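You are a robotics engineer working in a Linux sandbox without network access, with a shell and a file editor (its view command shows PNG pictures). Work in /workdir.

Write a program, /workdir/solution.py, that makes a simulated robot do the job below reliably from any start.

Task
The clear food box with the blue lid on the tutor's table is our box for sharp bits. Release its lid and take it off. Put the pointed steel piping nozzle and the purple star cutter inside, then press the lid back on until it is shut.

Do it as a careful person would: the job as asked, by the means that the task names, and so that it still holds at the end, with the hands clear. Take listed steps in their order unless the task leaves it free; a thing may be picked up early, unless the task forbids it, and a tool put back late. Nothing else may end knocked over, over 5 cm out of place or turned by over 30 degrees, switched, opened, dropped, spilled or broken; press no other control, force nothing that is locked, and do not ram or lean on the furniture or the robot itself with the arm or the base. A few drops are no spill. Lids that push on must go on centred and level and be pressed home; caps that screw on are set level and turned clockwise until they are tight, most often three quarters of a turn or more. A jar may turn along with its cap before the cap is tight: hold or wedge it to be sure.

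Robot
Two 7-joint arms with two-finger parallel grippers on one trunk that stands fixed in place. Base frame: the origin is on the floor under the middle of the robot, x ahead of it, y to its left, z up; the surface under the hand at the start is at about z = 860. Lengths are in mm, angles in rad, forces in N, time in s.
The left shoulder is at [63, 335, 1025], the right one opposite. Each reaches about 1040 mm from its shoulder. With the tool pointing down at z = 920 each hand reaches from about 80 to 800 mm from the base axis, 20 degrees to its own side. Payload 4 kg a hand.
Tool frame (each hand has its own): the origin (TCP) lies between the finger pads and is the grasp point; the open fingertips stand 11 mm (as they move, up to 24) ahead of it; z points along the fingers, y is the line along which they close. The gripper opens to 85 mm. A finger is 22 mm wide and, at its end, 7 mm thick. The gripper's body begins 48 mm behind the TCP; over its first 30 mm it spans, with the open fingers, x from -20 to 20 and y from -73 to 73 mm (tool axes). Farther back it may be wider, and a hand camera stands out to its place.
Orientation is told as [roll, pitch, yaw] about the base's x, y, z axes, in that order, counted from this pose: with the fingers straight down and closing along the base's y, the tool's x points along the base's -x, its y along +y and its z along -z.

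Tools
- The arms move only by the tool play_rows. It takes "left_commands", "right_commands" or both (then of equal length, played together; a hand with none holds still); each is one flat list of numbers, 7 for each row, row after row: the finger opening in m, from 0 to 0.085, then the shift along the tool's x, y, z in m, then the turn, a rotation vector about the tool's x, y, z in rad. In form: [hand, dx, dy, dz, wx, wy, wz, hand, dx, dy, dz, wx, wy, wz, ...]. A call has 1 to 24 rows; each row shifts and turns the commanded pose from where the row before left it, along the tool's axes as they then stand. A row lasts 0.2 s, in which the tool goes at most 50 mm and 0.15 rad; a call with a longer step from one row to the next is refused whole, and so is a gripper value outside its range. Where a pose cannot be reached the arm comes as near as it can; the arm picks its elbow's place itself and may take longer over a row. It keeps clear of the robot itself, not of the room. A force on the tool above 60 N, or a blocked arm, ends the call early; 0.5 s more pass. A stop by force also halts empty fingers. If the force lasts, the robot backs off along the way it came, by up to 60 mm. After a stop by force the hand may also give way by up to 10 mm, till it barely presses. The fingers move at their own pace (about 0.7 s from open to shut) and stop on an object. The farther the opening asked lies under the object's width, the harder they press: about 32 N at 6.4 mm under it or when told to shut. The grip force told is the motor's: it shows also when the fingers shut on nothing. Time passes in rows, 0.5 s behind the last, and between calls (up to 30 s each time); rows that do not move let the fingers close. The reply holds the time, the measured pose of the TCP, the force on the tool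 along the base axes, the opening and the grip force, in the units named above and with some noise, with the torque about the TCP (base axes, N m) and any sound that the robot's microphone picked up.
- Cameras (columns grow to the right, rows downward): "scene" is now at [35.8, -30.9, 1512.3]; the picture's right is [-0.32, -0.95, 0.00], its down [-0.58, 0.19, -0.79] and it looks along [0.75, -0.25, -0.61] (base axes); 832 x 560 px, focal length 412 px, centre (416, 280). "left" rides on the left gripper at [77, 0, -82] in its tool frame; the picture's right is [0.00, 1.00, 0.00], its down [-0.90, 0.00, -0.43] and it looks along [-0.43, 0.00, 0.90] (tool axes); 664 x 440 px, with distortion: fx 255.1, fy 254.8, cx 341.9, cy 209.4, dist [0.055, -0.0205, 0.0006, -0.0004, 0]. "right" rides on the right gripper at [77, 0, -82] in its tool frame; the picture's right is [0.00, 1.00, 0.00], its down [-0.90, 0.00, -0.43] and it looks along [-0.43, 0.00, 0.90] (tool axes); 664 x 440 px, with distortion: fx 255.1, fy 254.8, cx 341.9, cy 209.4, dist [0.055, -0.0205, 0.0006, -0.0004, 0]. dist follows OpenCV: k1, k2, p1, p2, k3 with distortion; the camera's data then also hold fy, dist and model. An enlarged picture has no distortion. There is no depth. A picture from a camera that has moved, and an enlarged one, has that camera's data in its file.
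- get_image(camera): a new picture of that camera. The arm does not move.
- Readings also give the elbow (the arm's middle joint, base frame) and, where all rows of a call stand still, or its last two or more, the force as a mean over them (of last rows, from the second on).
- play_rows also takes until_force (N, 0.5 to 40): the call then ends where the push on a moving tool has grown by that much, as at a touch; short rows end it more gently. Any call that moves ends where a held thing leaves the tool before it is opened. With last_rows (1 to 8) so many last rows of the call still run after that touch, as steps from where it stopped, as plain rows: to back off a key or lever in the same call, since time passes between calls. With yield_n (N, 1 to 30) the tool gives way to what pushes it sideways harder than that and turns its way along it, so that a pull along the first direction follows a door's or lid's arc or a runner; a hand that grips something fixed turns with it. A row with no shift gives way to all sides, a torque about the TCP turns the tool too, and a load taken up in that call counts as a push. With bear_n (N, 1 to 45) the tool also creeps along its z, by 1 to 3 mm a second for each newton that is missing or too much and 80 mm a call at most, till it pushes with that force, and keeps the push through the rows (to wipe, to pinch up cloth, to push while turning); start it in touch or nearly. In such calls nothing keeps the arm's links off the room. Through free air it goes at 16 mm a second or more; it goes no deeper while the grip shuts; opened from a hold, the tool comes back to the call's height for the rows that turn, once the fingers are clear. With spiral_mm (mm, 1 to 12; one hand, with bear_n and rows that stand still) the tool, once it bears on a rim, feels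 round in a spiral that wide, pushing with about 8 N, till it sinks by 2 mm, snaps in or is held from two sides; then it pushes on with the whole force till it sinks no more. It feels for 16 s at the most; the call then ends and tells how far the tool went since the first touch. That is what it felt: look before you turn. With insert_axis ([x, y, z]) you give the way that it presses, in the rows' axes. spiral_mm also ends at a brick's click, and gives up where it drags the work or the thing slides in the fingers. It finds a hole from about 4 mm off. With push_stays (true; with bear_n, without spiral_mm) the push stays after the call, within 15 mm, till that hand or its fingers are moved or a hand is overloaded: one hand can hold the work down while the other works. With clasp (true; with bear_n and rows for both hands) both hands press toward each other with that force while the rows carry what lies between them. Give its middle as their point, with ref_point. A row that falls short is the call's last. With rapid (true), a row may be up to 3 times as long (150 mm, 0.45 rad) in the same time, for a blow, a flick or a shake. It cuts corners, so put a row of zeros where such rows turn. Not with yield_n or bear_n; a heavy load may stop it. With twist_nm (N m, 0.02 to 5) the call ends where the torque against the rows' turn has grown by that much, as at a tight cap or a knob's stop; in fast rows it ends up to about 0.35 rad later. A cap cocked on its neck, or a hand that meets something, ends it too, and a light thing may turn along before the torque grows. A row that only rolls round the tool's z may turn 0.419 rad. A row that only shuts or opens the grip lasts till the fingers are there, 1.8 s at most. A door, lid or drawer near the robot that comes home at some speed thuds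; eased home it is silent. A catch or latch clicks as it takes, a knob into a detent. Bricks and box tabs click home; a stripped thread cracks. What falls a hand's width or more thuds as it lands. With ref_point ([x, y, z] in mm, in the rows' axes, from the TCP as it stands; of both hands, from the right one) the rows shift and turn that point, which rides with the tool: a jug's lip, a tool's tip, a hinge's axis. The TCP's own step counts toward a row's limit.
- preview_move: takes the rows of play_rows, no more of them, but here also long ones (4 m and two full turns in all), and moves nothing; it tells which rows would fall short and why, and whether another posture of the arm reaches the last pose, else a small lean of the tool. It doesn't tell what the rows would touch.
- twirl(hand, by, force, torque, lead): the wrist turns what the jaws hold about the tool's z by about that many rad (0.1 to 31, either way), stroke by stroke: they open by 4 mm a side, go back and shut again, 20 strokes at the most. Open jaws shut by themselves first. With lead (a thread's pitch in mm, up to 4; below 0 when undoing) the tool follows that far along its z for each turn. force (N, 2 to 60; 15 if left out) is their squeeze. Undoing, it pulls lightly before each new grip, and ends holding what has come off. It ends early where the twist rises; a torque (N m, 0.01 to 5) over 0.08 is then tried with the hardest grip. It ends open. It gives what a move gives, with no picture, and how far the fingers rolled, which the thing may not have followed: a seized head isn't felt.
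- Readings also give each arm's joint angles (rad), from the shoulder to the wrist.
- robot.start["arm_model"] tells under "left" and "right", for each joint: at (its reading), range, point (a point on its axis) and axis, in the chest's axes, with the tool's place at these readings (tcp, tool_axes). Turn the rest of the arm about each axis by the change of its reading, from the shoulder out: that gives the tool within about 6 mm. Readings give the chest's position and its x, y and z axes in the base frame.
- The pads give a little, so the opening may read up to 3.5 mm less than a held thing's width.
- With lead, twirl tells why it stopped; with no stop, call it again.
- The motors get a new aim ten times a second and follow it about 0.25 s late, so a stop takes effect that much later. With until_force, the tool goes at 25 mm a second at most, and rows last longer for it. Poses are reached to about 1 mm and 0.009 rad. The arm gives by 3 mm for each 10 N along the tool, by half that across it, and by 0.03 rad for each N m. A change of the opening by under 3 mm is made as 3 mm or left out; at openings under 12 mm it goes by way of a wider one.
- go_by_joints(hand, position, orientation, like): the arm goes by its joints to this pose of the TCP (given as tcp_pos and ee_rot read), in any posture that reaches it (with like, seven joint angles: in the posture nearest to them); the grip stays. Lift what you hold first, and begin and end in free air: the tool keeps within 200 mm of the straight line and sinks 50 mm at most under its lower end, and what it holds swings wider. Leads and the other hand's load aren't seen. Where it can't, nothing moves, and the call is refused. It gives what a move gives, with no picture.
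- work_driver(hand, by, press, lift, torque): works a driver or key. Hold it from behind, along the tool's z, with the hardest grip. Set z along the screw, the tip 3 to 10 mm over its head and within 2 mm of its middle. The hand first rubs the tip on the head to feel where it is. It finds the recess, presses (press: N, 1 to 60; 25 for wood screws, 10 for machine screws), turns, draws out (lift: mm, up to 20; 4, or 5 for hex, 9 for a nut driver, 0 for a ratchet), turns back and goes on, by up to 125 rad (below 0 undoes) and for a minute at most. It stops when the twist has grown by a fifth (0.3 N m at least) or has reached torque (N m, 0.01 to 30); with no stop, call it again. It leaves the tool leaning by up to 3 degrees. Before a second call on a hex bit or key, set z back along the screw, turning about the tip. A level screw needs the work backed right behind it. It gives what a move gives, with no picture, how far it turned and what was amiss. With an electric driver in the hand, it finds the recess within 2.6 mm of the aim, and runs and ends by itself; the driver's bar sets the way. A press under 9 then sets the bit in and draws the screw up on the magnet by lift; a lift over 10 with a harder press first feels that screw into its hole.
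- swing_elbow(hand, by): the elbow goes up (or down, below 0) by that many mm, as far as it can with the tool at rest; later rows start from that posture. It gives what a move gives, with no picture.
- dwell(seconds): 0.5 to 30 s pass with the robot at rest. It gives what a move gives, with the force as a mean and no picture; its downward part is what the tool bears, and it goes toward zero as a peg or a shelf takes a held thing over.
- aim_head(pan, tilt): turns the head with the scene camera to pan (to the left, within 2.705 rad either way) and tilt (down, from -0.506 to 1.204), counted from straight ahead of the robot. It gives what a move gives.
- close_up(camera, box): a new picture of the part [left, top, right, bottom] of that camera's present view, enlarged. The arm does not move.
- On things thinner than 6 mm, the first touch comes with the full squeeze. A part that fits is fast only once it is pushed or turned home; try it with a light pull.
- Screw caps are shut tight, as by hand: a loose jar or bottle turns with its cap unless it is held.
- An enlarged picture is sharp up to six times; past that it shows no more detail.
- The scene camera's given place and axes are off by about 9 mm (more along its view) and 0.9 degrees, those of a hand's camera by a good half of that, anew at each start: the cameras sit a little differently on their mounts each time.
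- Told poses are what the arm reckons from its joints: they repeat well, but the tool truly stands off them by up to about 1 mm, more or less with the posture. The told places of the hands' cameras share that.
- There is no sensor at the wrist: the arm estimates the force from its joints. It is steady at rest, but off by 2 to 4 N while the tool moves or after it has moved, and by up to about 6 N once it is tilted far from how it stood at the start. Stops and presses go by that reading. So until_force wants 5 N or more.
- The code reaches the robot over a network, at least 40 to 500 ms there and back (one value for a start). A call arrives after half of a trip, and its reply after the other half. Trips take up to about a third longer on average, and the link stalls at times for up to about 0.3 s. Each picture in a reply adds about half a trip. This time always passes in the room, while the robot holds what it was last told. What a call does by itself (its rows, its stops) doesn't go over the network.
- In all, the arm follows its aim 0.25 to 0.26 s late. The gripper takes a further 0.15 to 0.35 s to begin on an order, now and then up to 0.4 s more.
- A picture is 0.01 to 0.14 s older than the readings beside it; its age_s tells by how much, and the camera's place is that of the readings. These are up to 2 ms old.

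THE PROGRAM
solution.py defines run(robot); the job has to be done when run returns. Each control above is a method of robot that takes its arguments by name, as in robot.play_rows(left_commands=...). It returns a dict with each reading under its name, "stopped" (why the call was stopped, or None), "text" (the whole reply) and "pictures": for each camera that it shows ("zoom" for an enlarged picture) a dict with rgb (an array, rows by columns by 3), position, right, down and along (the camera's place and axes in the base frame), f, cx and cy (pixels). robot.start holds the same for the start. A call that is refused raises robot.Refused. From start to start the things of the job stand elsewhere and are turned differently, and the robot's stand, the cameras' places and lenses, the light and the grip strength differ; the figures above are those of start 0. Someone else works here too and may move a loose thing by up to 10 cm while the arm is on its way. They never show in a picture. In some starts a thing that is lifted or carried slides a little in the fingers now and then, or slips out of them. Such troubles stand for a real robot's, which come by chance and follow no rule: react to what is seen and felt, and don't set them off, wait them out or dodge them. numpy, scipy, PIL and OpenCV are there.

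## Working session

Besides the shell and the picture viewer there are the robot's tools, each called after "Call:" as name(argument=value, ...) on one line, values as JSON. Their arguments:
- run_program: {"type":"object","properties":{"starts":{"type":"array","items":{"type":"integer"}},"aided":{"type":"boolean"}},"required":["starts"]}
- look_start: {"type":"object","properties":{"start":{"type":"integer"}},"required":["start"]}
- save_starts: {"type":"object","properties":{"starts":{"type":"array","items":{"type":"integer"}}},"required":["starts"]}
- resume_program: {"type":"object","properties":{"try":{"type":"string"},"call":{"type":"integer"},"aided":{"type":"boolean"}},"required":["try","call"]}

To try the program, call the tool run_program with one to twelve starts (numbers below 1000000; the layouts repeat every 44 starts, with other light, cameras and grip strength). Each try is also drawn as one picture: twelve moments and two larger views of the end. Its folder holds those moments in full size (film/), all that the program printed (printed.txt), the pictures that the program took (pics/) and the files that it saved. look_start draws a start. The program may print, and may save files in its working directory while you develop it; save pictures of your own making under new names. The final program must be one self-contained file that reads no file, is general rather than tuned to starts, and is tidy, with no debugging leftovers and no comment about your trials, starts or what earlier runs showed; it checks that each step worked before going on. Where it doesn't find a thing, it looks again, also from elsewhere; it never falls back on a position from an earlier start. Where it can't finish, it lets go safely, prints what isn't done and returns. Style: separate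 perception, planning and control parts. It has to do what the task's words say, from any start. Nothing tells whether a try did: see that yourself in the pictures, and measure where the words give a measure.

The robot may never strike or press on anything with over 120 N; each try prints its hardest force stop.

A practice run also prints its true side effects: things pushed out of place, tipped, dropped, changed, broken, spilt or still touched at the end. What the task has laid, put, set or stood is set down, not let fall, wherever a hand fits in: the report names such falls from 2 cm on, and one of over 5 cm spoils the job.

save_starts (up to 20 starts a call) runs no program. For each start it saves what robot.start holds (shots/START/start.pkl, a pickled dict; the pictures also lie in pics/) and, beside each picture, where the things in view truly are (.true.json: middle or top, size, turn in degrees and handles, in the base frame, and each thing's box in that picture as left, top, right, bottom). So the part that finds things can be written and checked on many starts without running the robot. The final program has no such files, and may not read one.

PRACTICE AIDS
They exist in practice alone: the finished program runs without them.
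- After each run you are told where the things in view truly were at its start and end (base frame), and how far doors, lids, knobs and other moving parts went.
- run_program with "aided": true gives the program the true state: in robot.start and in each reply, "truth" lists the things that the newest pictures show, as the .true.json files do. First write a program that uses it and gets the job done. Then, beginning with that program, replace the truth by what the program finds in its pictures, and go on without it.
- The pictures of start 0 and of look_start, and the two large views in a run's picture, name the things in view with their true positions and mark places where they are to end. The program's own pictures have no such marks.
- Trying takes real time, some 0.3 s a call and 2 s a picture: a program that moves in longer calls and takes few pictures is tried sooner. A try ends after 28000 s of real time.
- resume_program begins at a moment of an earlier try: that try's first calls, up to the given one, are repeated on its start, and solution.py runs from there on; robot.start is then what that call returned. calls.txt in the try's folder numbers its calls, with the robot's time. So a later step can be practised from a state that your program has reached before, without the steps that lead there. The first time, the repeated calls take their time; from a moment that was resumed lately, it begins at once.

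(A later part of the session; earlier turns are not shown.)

```bash
cd /workdir; wc -l src/*; cat build.sh; cat src/a_geometry.py
```

```text
  181 src/a_geometry.py
  469 src/b_perception.py
  556 src/c_planning.py
  106 src/d_control.py
  465 src/e_job.py
 1777 total
#!/bin/bash
cd /workdir
cat src/[a-z]_*.py > solution.py
[ "$1" = final ] || cat dev/debug.py "$@" >> solution.py
python -m py_compile solution.py
"""Open the clear food box, put the piping nozzle and the star cutter in, and shut it again.

Lengths are in mm, angles in rad, and poses are 4 x 4 matrices in the base frame. The parts are:
geometry, perception, planning, control, and the job that ties them together.
"""
import itertools
import re
from dataclasses import dataclass, replace
from functools import partial

import cv2
import numpy as np
from scipy.optimize import least_squares
from scipy.spatial.transform import Rotation

# =====================================================================================
# Geometry
# =====================================================================================

HANDS = ('left', 'right')
SHARP_BITS = ('nozzle', 'star')
TABLE_Z = 860.0
UP = np.array([0.0, 0.0, 1.0])
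FINGERS_DOWN = np.diag([-1.0, 1.0, -1.0])


class Trouble(Exception):
    """A step could not be done."""


def pose(position=(0, 0, 0), axes=None):
    T = np.eye(4)
    T[:3, 3] = position
    if axes is not None:
        T[:3, :3] = axes
    return T


def turn(x=0.0, y=0.0, z=0.0):
    """The pose that only turns, by this rotation vector."""
    return pose(axes=Rotation.from_rotvec([x, y, z]).as_matrix())


def shift(x=0.0, y=0.0, z=0.0):
    return pose((x, y, z))


def nudge(step):
    """The pose of a shift and a rotation vector, given as six numbers."""
    return shift(*step[:3]) @ turn(*step[3:])


def step_of(T):
    return np.r_[T[:3, 3], Rotation.from_matrix(T[:3, :3]).as_rotvec()]


def inverse(T):
    return pose(-T[:3, :3].T @ T[:3, 3], T[:3, :3].T)


def apply(T, points):
    return points @ T[:3, :3].T + T[:3, 3]


def upright(x, y, z, yaw=0.0):
    return shift(x, y, z) @ turn(z=yaw)


def yaw_of(T):
    return np.arctan2(T[1, 0], T[0, 0])


def tilt_of(T):
    return np.arccos(np.clip(T[2, 2], -1, 1))


def apart(A, B):
    """Distance and angle between two poses."""
    step = step_of(inverse(A) @ B)
    return np.linalg.norm(step[:3]), np.linalg.norm(step[3:])


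def levelled(T, z):
    """The level pose at the same place, z over the table."""
    return upright(*T[:2, 3], TABLE_Z + z, yaw_of(T))


def turned_like(T, other, symmetry):
    """Of the poses in which a symmetric thing looks the same, the one nearest to another pose."""
    pitch = 2 * np.pi / symmetry
    return T @ turn(z=np.round(yaw_of(inverse(T) @ other) / pitch) * pitch)


def aim(heading, dip, roll=0.0):
    """Tool axes with the fingers pointing along a heading, dip under the horizontal.

    At roll 0 the fingers close horizontally and the camera rides on top.
    """
    along = np.array([np.cos(heading) * np.cos(dip), np.sin(heading) * np.cos(dip), -np.sin(dip)])
    closing = np.array([np.sin(heading), -np.cos(heading), 0.0])
    return pose(axes=np.column_stack([np.cross(closing, along), closing, along])) @ turn(z=roll)


def rounded_outline(half_length, half_width, radius, z, segments=6):
    """The corners of a rounded rectangle whose length lies along x."""
    points = []
    for quarter, (sx, sy) in enumerate([(1, 1), (-1, 1), (-1, -1), (1, -1)]):
        for angle in (quarter + np.linspace(0, 1, segments + 1)) * np.pi / 2:
            points.append([sx * (half_length - radius) + radius * np.cos(angle),
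                           sy * (half_width - radius) + radius * np.sin(angle), z])
    return np.array(points)


def cuboid(xs, ys, zs):
    return np.array(list(itertools.product(xs, ys, zs)), float)


def filled(xs, ys, zs, spacing):
    return cuboid(*(np.linspace(low, high, int(np.ceil((high - low) / spacing)) + 1)
                    for low, high in (xs, ys, zs)))


def stations(starts, ends, count):
    """Evenly spread poses from each start to each end, both included."""
    share = np.linspace(0, 1, count + 1)[:, None]
    turns = Rotation.from_matrix(starts[:, :3, :3].swapaxes(1, 2) @ ends[:, :3, :3]).as_rotvec()
    turned = Rotation.from_rotvec((turns[:, None] * share).reshape(-1, 3)).as_matrix()
    poses = np.repeat(starts[:, None], count + 1, 1)
    poses[..., :3, :3] = poses[..., :3, :3] @ turned.reshape(len(starts), -1, 3, 3)
    poses[..., :3, 3] += (ends - starts)[:, None, :3, 3] * share
    return poses


def raised(poses, by):
    poses = np.array(poses)
    poses[..., 2, 3] += by
    return poses


def star_petals():
    spokes = np.arange(-3, 4)
    radius = (STAR_RADIUS - 0.9) * (1 - np.abs(spokes) / 6)
    angle = spokes * np.pi / 15
    flat = np.vstack([[0, 0], np.column_stack([radius * np.cos(angle), radius * np.sin(angle)])])
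    petal = np.array([[x, y, z] for x, y in flat for z in (0, STAR_HEIGHT)])
    return [apply(turn(z=k * STAR_PITCH), petal) for k in range(5)]


# The things. Each has its origin under its middle; the lid's lies at its skirt's lower edge.
# A shape is a list of convex parts, each given by its corners.
TABLE_HALF = np.array([300.0, 500.0])
RIM_Z, BOX_FLOOR_Z = 61.0, 4.0
LID_SHUT_Z, LID_RESTING_Z, LID_PARKED_Z = 51.0, 53.0, 10.0
LID_HALF_WIDTH, LID_DISH_Z = 49.0, 13.0
STAR_RADIUS, STAR_HEIGHT, STAR_PITCH = 27.2, 20.0, 2 * np.pi / 5
ICING_Z, LYING_ICING_X, LYING_ICING_Z = 27.5, 15.0, 9.0
FLANGE, FLANGE_WIDTH, FLANGE_Z = (81.0, 45.0, 25.6), 6.5, 59.5

LID_SHAPE = [np.vstack([rounded_outline(84.8, 48.75, 29.4, z) for z in (0, 15.4)])]
LID_FLAPS = [cuboid([side * 83.3, side * 86.3], [-25, 25], [-LID_PARKED_Z, 10]) for side in (1, -1)]
STAR_SHAPE = star_petals()
ON_TWO_TIPS = pose((0, -STAR_HEIGHT / 2, 22), [[0, 1, 0], [0, 0, 1], [1, 0, 0]])
TIPPED_STAR_SHAPE = [apply(ON_TWO_TIPS, petal) for petal in STAR_SHAPE]
CAKE_SHAPE = [np.vstack([rounded_outline(r, r, r, z) for z in (0, top)])
              for r, top in [(122, 18), (100, 185), (68, 262)]]


@dataclass
class Scene:
    """What is known of the table: the poses of the things, None while one is not found.

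    tipped names the nozzle if it lies on its side, and the star if it stands on two of its tips.
    """
    table: np.ndarray = None
    box: np.ndarray = None
    lid: np.ndarray = None
    nozzle: np.ndarray = None
    star: np.ndarray = None
    cookie: np.ndarray = None
    cake: np.ndarray = None
    tipped: frozenset = frozenset()
```

```bash
cd /workdir; cat src/e_job.py src/d_control.py
```

```text
# =====================================================================================
# The job
# =====================================================================================

ATTEMPTS = 30


class Job:
    """Looks at the table, does the step that is due, and repeats that until the box is shut."""

    def __init__(self, robot):
        self.body = Body(robot)
        self.scene = Scene(table=upright(570, 0, TABLE_Z))
        self.eyes = Eyes(self.body, self.scene)
        self.planner = Planner(robot.start, self.body.posture)
        self.to_measure = [*HANDS, 'scene']
        self.lid_shut = True
        self.boxed = set()
        self.icing_rays = []

    def undone(self):
        steps = [f'the {name} is not in the box' for name in SHARP_BITS if name not in self.boxed]
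        return steps + ['the lid is not shut'] * (not self.lid_shut)

    def work(self):
        for _ in range(ATTEMPTS):
            try:
                self.stow()
                if self.to_measure:
                    self.measure_cameras()
                self.survey()
                if not self.undone():
                    return
                self.next_step()
            except Trouble as trouble:
                print(f'Trouble: {trouble}.')
                self.let_go()

    def next_step(self):
        scene = self.scene
        loose = [name for name in SHARP_BITS if name not in self.boxed]
        if self.lid_shut:
            self.open_box()
        elif lid_is_seated(scene, 8) and not loose:
            self.press_lid()
        elif not lid_is_parked(scene):
            self.park_lid()
        elif loose:
            self.put_in(loose[0])
        else:
            self.put_lid_on()

    # ---------------------------------------------------------------------------------
    # Getting about

    def travel(self, hand, goal, other_arm=None):
        """Bring the empty hand to a posture."""
        stops = self.planner.way(hand, goal, self.body.openings[hand], self.scene, other_arm)
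        if stops is None:
            raise Trouble(f'there is no free way for the {hand} arm')
        for stop in stops:
            now = self.body.posture(hand)
            for posture in np.linspace(now, stop, int(np.abs(stop - now)[:6].max() / 1.2) + 2)[1:]:
                self.body.swing(hand, self.planner.arms[hand].forward(posture[None])[0][0], posture)

    def stow(self, hands=HANDS, other_arm=None):
        for hand in hands:
            if np.abs(self.body.posture(hand) - STOWED).max() > 0.15:
                self.travel(hand, STOWED, other_arm)

    def begin(self, plan, opening, other_arm=None):
        """Go to the first pose of a plan, with the other arm out of the way unless it is at work."""
        if plan is None:
            raise Trouble('no hand has a free route')
        if other_arm is None:
            self.stow([other_hand(plan.hand)])
        self.body.jaws(plan.hand, opening)
        self.travel(plan.hand, plan.postures[0], other_arm)
        return plan

    def approach(self, name, make_plan, opening, looks=1, other_arm=None):
        """Go to a thing and look at it. Returns the plan, set right by what the hand's camera sees."""
        for _ in range(4):
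            planned, tipped = getattr(self.scene, name), self.scene.tipped
            plan = self.begin(make_plan(), opening(), other_arm)
            poses, self.icing_rays = plan.poses.copy(), []
            for look in range(looks):
                if look:
                    self.body.move(plan.hand, poses[look], STEADY)
                if not self.locate(name, self.eyes.look(plan.hand)):
                    raise Trouble(f'the {plan.hand} hand does not see the {name}')
                distance, angle = apart(planned, getattr(self.scene, name))
                if distance > 10 or angle > 0.2 or tipped != self.scene.tipped:
                    self.body.move(plan.hand, plan.poses[0])
                    break
                poses[:4] = getattr(self.scene, name) @ inverse(planned) @ plan.poses[:4]
            else:
                return replace(plan, poses=poses)
        raise Trouble(f'the {name} does not stay in its place')

    def let_go(self):
        """Set down whatever is held, and draw the hands back from the table."""
        for hand in sorted(HANDS, key=self.body.gap):
            try:
                if self.body.holds(hand):
                    self.body.feel(hand, raised(self.body.tool(hand), -150), SLOW)
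                    self.body.jaws(hand, min(self.body.gap(hand) + 8, WIDE_OPEN))
                tool = self.body.tool(hand)
                if tool[2, 3] < TABLE_Z + 110:
                    self.body.move(hand, tool @ shift(z=-65), SLOW)
                    self.body.move(hand, raised(self.body.tool(hand), 30), STEADY)
            except Trouble as trouble:
                print(f'Trouble while letting go: {trouble}.')

    # ---------------------------------------------------------------------------------
    # Looking

    def find_table(self):
        for pan in (0, 0.2, -0.2):
            self.body.call('aim_head', pan=pan, tilt=0.88)
            view = self.eyes.look('scene')
            table = find_table(view, self.scene.table)
            if table is not None:
                self.scene.table = table
                return
        raise Trouble('the table is not seen')

    def measure_cameras(self):
        """Find out how each camera sits on its mount, with the shut lid as the mark."""
        self.find_table()
        self.survey(('lid',))
        while self.to_measure[0] != 'scene':
            self.measure_hand_camera(self.to_measure[0])
            self.to_measure.pop(0)
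        self.stow()
        sighting = self.eyes.lid(self.eyes.look('scene'), LID_SHUT_Z, ANYHOW)
        if sighting is not None:
            self.eyes.mounts['scene'] = solve_mount([sighting], self.scene.lid, [0.3, 0.3, 0.003],
                                                    [9, 9, 14] + [0.016] * 3)[0]
        self.to_measure.pop(0)
        self.find_table()

    def measure_hand_camera(self, hand):
        stances = [(150, -1.1), (150, 1.1), (75, 1.1), (75, -1.1)]
        plan = self.planner.views(self.scene, self.scene.lid[:3, 3] + 10 * UP, stances, [hand])
        sightings = []
        for tool in self.begin(plan, WIDE_OPEN).poses[:len(stances)]:
            self.body.move(hand, tool)
            sightings.append(self.eyes.lid(self.eyes.look(hand), LID_SHUT_Z, ANYHOW))
        if None in sightings:
            raise Trouble(f'the {hand} hand does not see the lid')
        guess = levelled(sightings[-1].pose, LID_SHUT_Z)
        mount, lid, misfit = solve_mount(sightings, guess, [30, 30, 0.2], [6, 6, 8] + [0.01] * 3)
        if misfit > 3:
            raise Trouble(f'the views of the {hand} hand do not agree')
        self.eyes.mounts[hand] = mount
        self.scene.lid, self.scene.box = lid, levelled(lid, 0)

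    def survey(self, names=('lid', 'box', *SHARP_BITS)):
        """Look from the head for everything that matters; what is not seen, the hands look for."""
        scene, view = self.scene, self.eyes.look('scene')
        for name, found in [('cake', find_cake(view, scene.table)), ('cookie', find_cookie(view, scene.table))]:
            if found is not None:
                setattr(scene, name, found)
        missing = []
        for name in names:
            covered = name == 'box' and (self.lid_shut or not lid_is_parked(scene))
            if not (covered or name in self.boxed or self.locate(name, view)):
                missing.append(name)
        for name in missing:
            self.search(name)

    def search(self, name):
        """Look for a thing with the hands' cameras: where it was last seen, then all over the table."""
        last = getattr(self.scene, name)
        targets = [] if last is None else [last[:3, 3]]
        targets += list(apply(self.scene.table, cuboid([150, -100], [0, 280, -280], [0])))
        for target in targets:
            plan = self.planner.views(self.scene, target, [(190, 0)])
            if plan and self.locate(name, self.eyes.look(self.begin(plan, WIDE_OPEN).hand)):
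                return
        raise Trouble(f'the {name} is not to be found')

    def locate(self, name, view):
        """Look for a thing in a picture and note its pose. Returns whether it was seen."""
        found = getattr(self, 'locate_' + name)(view)
        if found is None:
            return False
        last = getattr(self.scene, name)
        if last is not None and name != 'nozzle':
            flat_star = name == 'star' and name not in self.scene.tipped
            found = turned_like(found, last, 5 if flat_star else 2)
        setattr(self.scene, name, found)
        if name == 'lid' and self.lid_shut:
            self.scene.box = levelled(found, 0)
        return True

    def locate_lid(self, view):
        if self.lid_shut:
            sighting = self.eyes.lid(view, LID_SHUT_Z, ON_A_LEVEL)
            return sighting and sighting.pose
        sighting = self.eyes.lid(view, np.clip(self.scene.lid[2, 3] - TABLE_Z, 20, 50), ANYHOW)
        if sighting and lid_is_parked(replace(self.scene, lid=sighting.pose)):
            sighting = fit_lid(sighting.view, levelled(sighting.pose, LID_PARKED_Z), ON_A_LEVEL)
        return sighting and sighting.pose

    def locate_box(self, view):
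        """The head sees the clear box less well than the hands; it only tells if the box was moved."""
        found = self.eyes.box(view, self.scene.box)
        if found is not None and view.camera == 'scene':
            distance, angle = apart(found, self.scene.box)
            return self.scene.box if distance < 8 and angle < 0.1 else found
        return found

    def locate_star(self, view):
        seen = self.eyes.star(view, BOX_FLOOR_Z * ('star' in self.boxed))
        if seen is None:
            return None
        self.note_tipped('star', seen[1])
        return seen[0]

    def note_tipped(self, name, tipped):
        self.scene.tipped = self.scene.tipped | {name} if tipped else self.scene.tipped - {name}

    def locate_nozzle(self, view):
        """Two looks from one hand tell the icing's height, and so whether the nozzle stands or lies."""
        seen = self.eyes.icing(view)
        if seen is None:
            return None
        near, ray = seen
        floor = TABLE_Z + BOX_FLOOR_Z * ('nozzle' in self.boxed)
        self.icing_rays = [*self.icing_rays, ray][-2:] if view.camera in HANDS else []
        if len(self.icing_rays) == 2:
            height = meeting_point(self.icing_rays)[0][2] - floor
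            self.note_tipped('nozzle', height < (ICING_Z + LYING_ICING_Z) / 2)
        if 'nozzle' in self.scene.tipped:
            return lying_nozzle(near, at_height(ray, floor + LYING_ICING_Z))
        return upright(*at_height(ray, floor + ICING_Z)[:2], floor)

    def lid_in_hand(self, hand, grip):
        """The tool's pose in the frame of the lid that it holds."""
        guess = self.body.tool(hand) @ inverse(grip)
        sighting = fit_lid(self.eyes.look(hand), guess, ANYHOW)
        if sighting.support < 0.3:
            raise Trouble('the lid is not seen in the hand')
        return inverse(sighting.pose) @ self.body.tool(hand)

    # ---------------------------------------------------------------------------------
    # The lid

    def open_box(self):
        """One hand holds the box down while the other lifts the lid's edge until it lets go."""
        body, planner, scene = self.body, self.planner, self.scene
        if planner.opening(scene) is None:
            self.make_room()
            return
        hold = self.approach('lid', lambda: (planner.opening(scene) or [None])[0], lambda: WIDE_OPEN)
        holder, lifter = hold.hand, other_hand(hold.hand)
        body.move(holder, hold.poses[1], STEADY, exactly=True)
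        body.move(holder, hold.poses[2], SLOW)
        body.grip(holder, 77, 5)
        width, holding_arm = body.gap(holder), planner.arm_balls(holder, body.posture(holder))

        pinch = self.approach('lid', lambda: planner.pinch(scene, lifter, holding_arm), lambda: 40,
                              other_arm=holding_arm)
        body.move(lifter, pinch.poses[1], STEADY, exactly=True)
        body.move(lifter, pinch.poses[2], SLOW)
        body.grip(lifter, 20.5, 4)
        self.lid_shut = False
        body.sounds.clear()
        stuck = body.feel(lifter, raised(body.tool(lifter), 25), force=25.0)
        if stuck or abs(body.gap(holder) - width) > 3:
            self.lid_shut = True
            raise Trouble('the lid has not come off')

        body.jaws(holder, WIDE_OPEN)
        body.move(holder, hold.poses[1], SLOW)
        body.move(holder, hold.poses[0], STEADY)
        self.stow([holder], planner.arm_balls(lifter, body.posture(lifter)))
        self.lay_lid_down(lifter, pinch.grip)

    def make_room(self):
        """Set aside a sharp bit that is in the way of the hands that open the box."""
        for names in (['nozzle'], ['star'], SHARP_BITS):
            plans = self.planner.opening(replace(self.scene, **dict.fromkeys(names)))
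            if plans:
                hands = np.vstack([swept(plan.poses[None], hand_balls(WIDE_OPEN))[0][0] for plan in plans])
                self.set_aside(min(names, key=lambda name: apart(getattr(self.scene, name), self.scene.box)[0]),
                               keep_free=hands)
                return
        raise Trouble('the hands cannot get at the box')

    def take_lid(self, make_plan):
        """Slide one finger under the loose lid's skirt, pinch the edge and lift it."""
        body = self.body
        plan = self.approach('lid', make_plan, lambda: LID_JAWS)
        hand, under = plan.hand, under_skirt(self.scene.lid, plan.poses[2])
        beside = plan.poses[1] @ inverse(plan.poses[2]) @ under
        body.move(hand, raised(beside, 2), STEADY, exactly=True)
        body.move(hand, raised(beside, -2), CREEPING)
        body.move(hand, under, CREEPING)
        body.grip(hand, 20.5, 4)
        body.move(hand, raised(body.tool(hand), 12), SLOW)
        return plan

    def park_lid(self):
        def parking():
            return self.planner.transfer(self.scene, 'lid', *spots_on_table(self.scene, 'lid'))

        plan = self.take_lid(parking)
        self.lay_lid_down(plan.hand, plan.grip)

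    def replan_lid(self, hand, grip, spots, to_box=False):
        """The route for the lid as it now sits in the fingers."""
        held = self.lid_in_hand(hand, grip)
        self.scene.lid = self.body.tool(hand) @ inverse(held)
        plan = self.planner.transfer(self.scene, 'lid', *spots(self.scene, 'lid'), to_box, [hand], held)
        if plan is None:
            raise Trouble('there is no free route for the lid')
        return plan

    def lay_lid_down(self, hand, grip):
        body, plan = self.body, self.replan_lid(hand, grip, spots_on_table)
        self.carry(plan)
        body.move(hand, raised(plan.poses[5], 15), STEADY)
        body.feel(hand, raised(plan.poses[5], -1))
        body.jaws(hand, LID_JAWS, step_of(lid_jaws_shift(body.tool(hand))))
        self.leave_lid(hand, plan.spot)

    def leave_lid(self, hand, spot):
        """Draw the lower finger out from under the lid's skirt."""
        self.scene.lid = spot
        self.body.move(hand, spot @ shift(y=-20, z=1) @ inverse(spot) @ self.body.tool(hand), 2 * CREEPING)
        self.body.move(hand, self.body.tool(hand) @ shift(z=-75), STEADY)

    def put_lid_on(self):
        scene = self.scene

        def closing(hands=HANDS):
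            return self.planner.transfer(scene, 'lid', *spots_in_box(scene, 'lid'), True, hands)

        hands = [plan.hand for plan in [closing()] if plan]
        over_the_box = self.planner.views(scene, scene.box[:3, 3] + RIM_Z * UP, [(100, 0)], hands)
        hand = self.begin(over_the_box, WIDE_OPEN).hand
        if not self.locate('box', self.eyes.look(hand)):
            raise Trouble('the open box is not seen')
        self.hook_lid(hand, self.take_lid(lambda: closing([hand])).grip)

    def hook_lid(self, hand, grip):
        """Hook the lid's near edge over the rim, push it snug, and lower the far edge."""
        body, plan = self.body, self.replan_lid(hand, grip, spots_in_box, True)
        self.carry(plan)
        held = self.lid_in_hand(hand, plan.grip)
        for aside in (0, 2.5, -2.5):
            over, hooked, snug, level, seated = (lid @ held for lid in hooking(plan.spot @ shift(x=aside)))
            body.move(hand, raised(over, -10), SLOW, exactly=True)
            if not body.feel(hand, hooked) or apart(body.tool(hand), hooked)[0] < 3:
                break
            body.move(hand, raised(body.tool(hand), 10), SLOW)
        else:
            self.lay_lid_down(hand, held)
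            raise Trouble('the lid does not go over the rim')
        body.move(hand, snug, CREEPING)
        body.move(hand, level, CREEPING)
        body.feel(hand, seated)
        body.jaws(hand, LID_JAWS)
        self.leave_lid(hand, seated @ inverse(held))

    def press_lid(self):
        """Press the lid's middle with shut fingers until it snaps home."""
        body, scene = self.body, self.scene
        plan = self.approach('lid', lambda: self.planner.press(scene), lambda: WIDE_OPEN)
        hand = plan.hand
        if not lid_is_seated(scene, 4):
            self.park_lid()
            return
        body.jaws(hand, 0)
        body.move(hand, plan.poses[1], STEADY)
        if not body.feel(hand, plan.poses[2]):
            raise Trouble('the lid is not felt')
        body.press(hand, 34.0)
        self.lid_shut = 'snap' in body.sounds
        body.move(hand, raised(body.tool(hand), 20), SLOW)
        body.move(hand, plan.poses[0], STEADY)
        if not self.lid_shut:
            self.open_box()

    # ---------------------------------------------------------------------------------
    # The sharp bits

    def take(self, name, make_plan):
        body = self.body
        plan = self.approach(name, make_plan, lambda: grips_for(name, self.scene).opening, looks=2)
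        body.move(plan.hand, plan.poses[1], SLOW)
        body.feel(plan.hand, plan.poses[2], SLOW, 8.0)
        body.grip(plan.hand, grips_for(name, self.scene).width, 6)
        return plan

    def carry(self, plan):
        for tool in plan.poses[3:5]:
            self.body.move(plan.hand, tool, STEADY)
            if not self.body.holds(plan.hand):
                raise Trouble(f'the {plan.hand} hand lost what it held')

    def set_down(self, name, plan, floor):
        """Lower a thing until it touches, let go of it and draw back upwards."""
        body, hand = self.body, plan.hand
        down = raised(plan.poses[5], TABLE_Z + floor - plan.spot[2, 3])
        body.move(hand, plan.poses[4], SLOW, exactly=True)
        if not body.feel(hand, raised(down, 12), SLOW):
            body.feel(hand, raised(down, -1.5))
        if body.tool(hand)[2, 3] - down[2, 3] > 25:
            body.move(hand, plan.poses[4], SLOW)
            return False
        body.jaws(hand, body.gap(hand) + 6)
        body.move(hand, plan.poses[6], SLOW)
        setattr(self.scene, name, levelled(plan.spot, floor))
        return True

    def set_aside(self, name, **wishes):
        def aside():
            return self.planner.transfer(self.scene, name, *spots_on_table(self.scene, name, **wishes))

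        plan = self.take(name, aside)
        self.carry(plan)
        if not self.set_down(name, plan, 0):
            raise Trouble(f'something is in the way under the {name}')

    def put_in(self, name):
        scene, planner = self.scene, self.planner
        if planner.into_box(scene, name) is None:
            self.set_aside(name, near=scene.box)
            return
        plan = self.take(name, lambda: planner.into_box(scene, name))
        for _ in range(3):
            planned = scene.box
            self.carry(plan)
            if not self.locate('box', self.eyes.look(plan.hand)):
                self.locate('box', self.eyes.look('scene'))
            moved = scene.box @ inverse(planned)
            close = apart(planned, scene.box)[0] < 10
            if close and self.set_down(name, replace(plan, poses=moved @ plan.poses, spot=moved @ plan.spot),
                                       BOX_FLOOR_Z):
                break
            setattr(scene, name, self.body.tool(plan.hand) @ inverse(plan.grip))
            plan = planner.into_box(scene, name, [plan.hand], plan.grip)
            if plan is None:
                raise Trouble(f'there is no free route for the {name}')
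        else:
            raise Trouble(f'the {name} does not go into the box')
        self.boxed.add(name)
        self.icing_rays = []
        view = self.eyes.look(plan.hand)
        self.locate('box', view)
        if not (self.locate(name, view) and over_box(scene, getattr(scene, name), 5)):
            self.boxed.remove(name)


def run(robot):
    job = Job(robot)
    job.work()
    undone = job.undone()
    print('Not done: ' + ', '.join(undone) + '.' if undone else 'Done: both sharp bits are in the shut box.')


# =====================================================================================
# Control
# =====================================================================================

BRISK, STEADY, SLOW, CREEPING = 30.0, 15.0, 5.0, 1.5  # mm in a row
ROWS_IN_A_CALL = 24


class Body:
    """Moves the robot, and keeps its latest readings and what it has heard."""

    def __init__(self, robot):
        self.robot, self.readings = robot, dict(robot.start)
        self.openings = dict.fromkeys(HANDS, WIDE_OPEN)
        self.sounds = []

    def call(self, control, **arguments):
        try:
            reply = getattr(self.robot, control)(**arguments)
        except self.robot.Refused as refusal:
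            raise Trouble(f'{control} was refused ({refusal})') from refusal
        self.readings.update(reply)
        self.sounds += re.findall(r'heard: (\w+)', reply['text'])
        return reply

    def tool(self, hand):
        axes = Rotation.from_euler('xyz', self.readings[hand + '_ee_rot']).as_matrix() @ FINGERS_DOWN
        return pose(self.readings[hand + '_tcp_pos'], axes)

    def posture(self, hand):
        return np.array(self.readings[hand + '_joint angles'], float)

    def gap(self, hand):
        return self.readings[hand + '_finger_gap']

    def holds(self, hand):
        return self.openings[hand] == 0 and self.gap(hand) > 5

    def play(self, hand, steps, **options):
        """Play steps of the tool. Returns why they were stopped, if they were."""
        for first in range(0, len(steps), ROWS_IN_A_CALL):
            rows = [[self.openings[hand] / 1000, *(step[:3] / 1000), *step[3:]]
                    for step in steps[first:first + ROWS_IN_A_CALL]]
            reply = self.call('play_rows', **{hand + '_commands': np.ravel(rows).tolist()}, **options)
            if reply['stopped'] and 'left the tool' in reply['stopped']:
                self.openings[hand] = max(self.gap(hand), 15)
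                raise Trouble(f'the {hand} hand lost what it held')
            if reply['stopped']:
                return reply['stopped']
        return None

    def steps_to(self, hand, goal, pace):
        start = self.tool(hand)
        distance, angle = apart(start, goal)
        count = int(max(distance / pace, angle / min(0.12, pace / 100))) + 1
        poses = stations(start[None], goal[None], count)[0]
        return [step_of(inverse(here) @ there) for here, there in zip(poses, poses[1:])]

    def move(self, hand, goal, pace=BRISK, exactly=False):
        """Go straight to a pose through free air."""
        for again in (False, True):
            stopped = self.play(hand, self.steps_to(hand, goal, pace))
            if stopped:
                raise Trouble(f'the {hand} hand was stopped ({stopped})')
            distance, angle = apart(self.tool(hand), goal)
            if distance < 10 and angle < 0.06 and (again or not exactly):
                return
        raise Trouble(f'the {hand} hand fell short of its pose')

    def feel(self, hand, goal, pace=CREEPING, force=5.0):
        """Go straight to a pose until something is touched. Returns whether something was.

        The force is only an estimate, so a touch counts once a second push gets no farther.
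        """
        last = None
        while self.play(hand, self.steps_to(hand, goal, pace), until_force=force):
            if last is not None and apart(last, self.tool(hand))[0] < 2:
                return True
            last = self.tool(hand)
        return False

    def jaws(self, hand, opening, step=np.zeros(6)):
        """Set the fingers' opening, and meanwhile make one small step."""
        if opening != self.openings[hand] or step.any():
            self.openings[hand] = opening
            self.play(hand, [step, np.zeros(6)] if step.any() else [step])

    def grip(self, hand, width, leeway):
        """Shut the fingers on something of a known width."""
        self.jaws(hand, 0)
        if abs(self.gap(hand) - width) > leeway:
            raise Trouble(f'the {hand} fingers shut to {self.gap(hand):.0f} mm instead of {width:.0f}')

    def swing(self, hand, tool, posture):
        """Go by the joints to a pose, in a given posture."""
        angles = Rotation.from_matrix(tool[:3, :3] @ FINGERS_DOWN).as_euler('xyz')
        reply = self.call('go_by_joints', hand=hand, position=tool[:3, 3].tolist(),
                          orientation=angles.tolist(), like=posture.tolist())
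        if reply['stopped']:
            raise Trouble(f'the {hand} arm was stopped ({reply["stopped"]})')

    def press(self, hand, force):
        """Push straight down until the push has grown to a force."""
        self.play(hand, self.steps_to(hand, raised(self.tool(hand), -47), 2.0), until_force=force)
```

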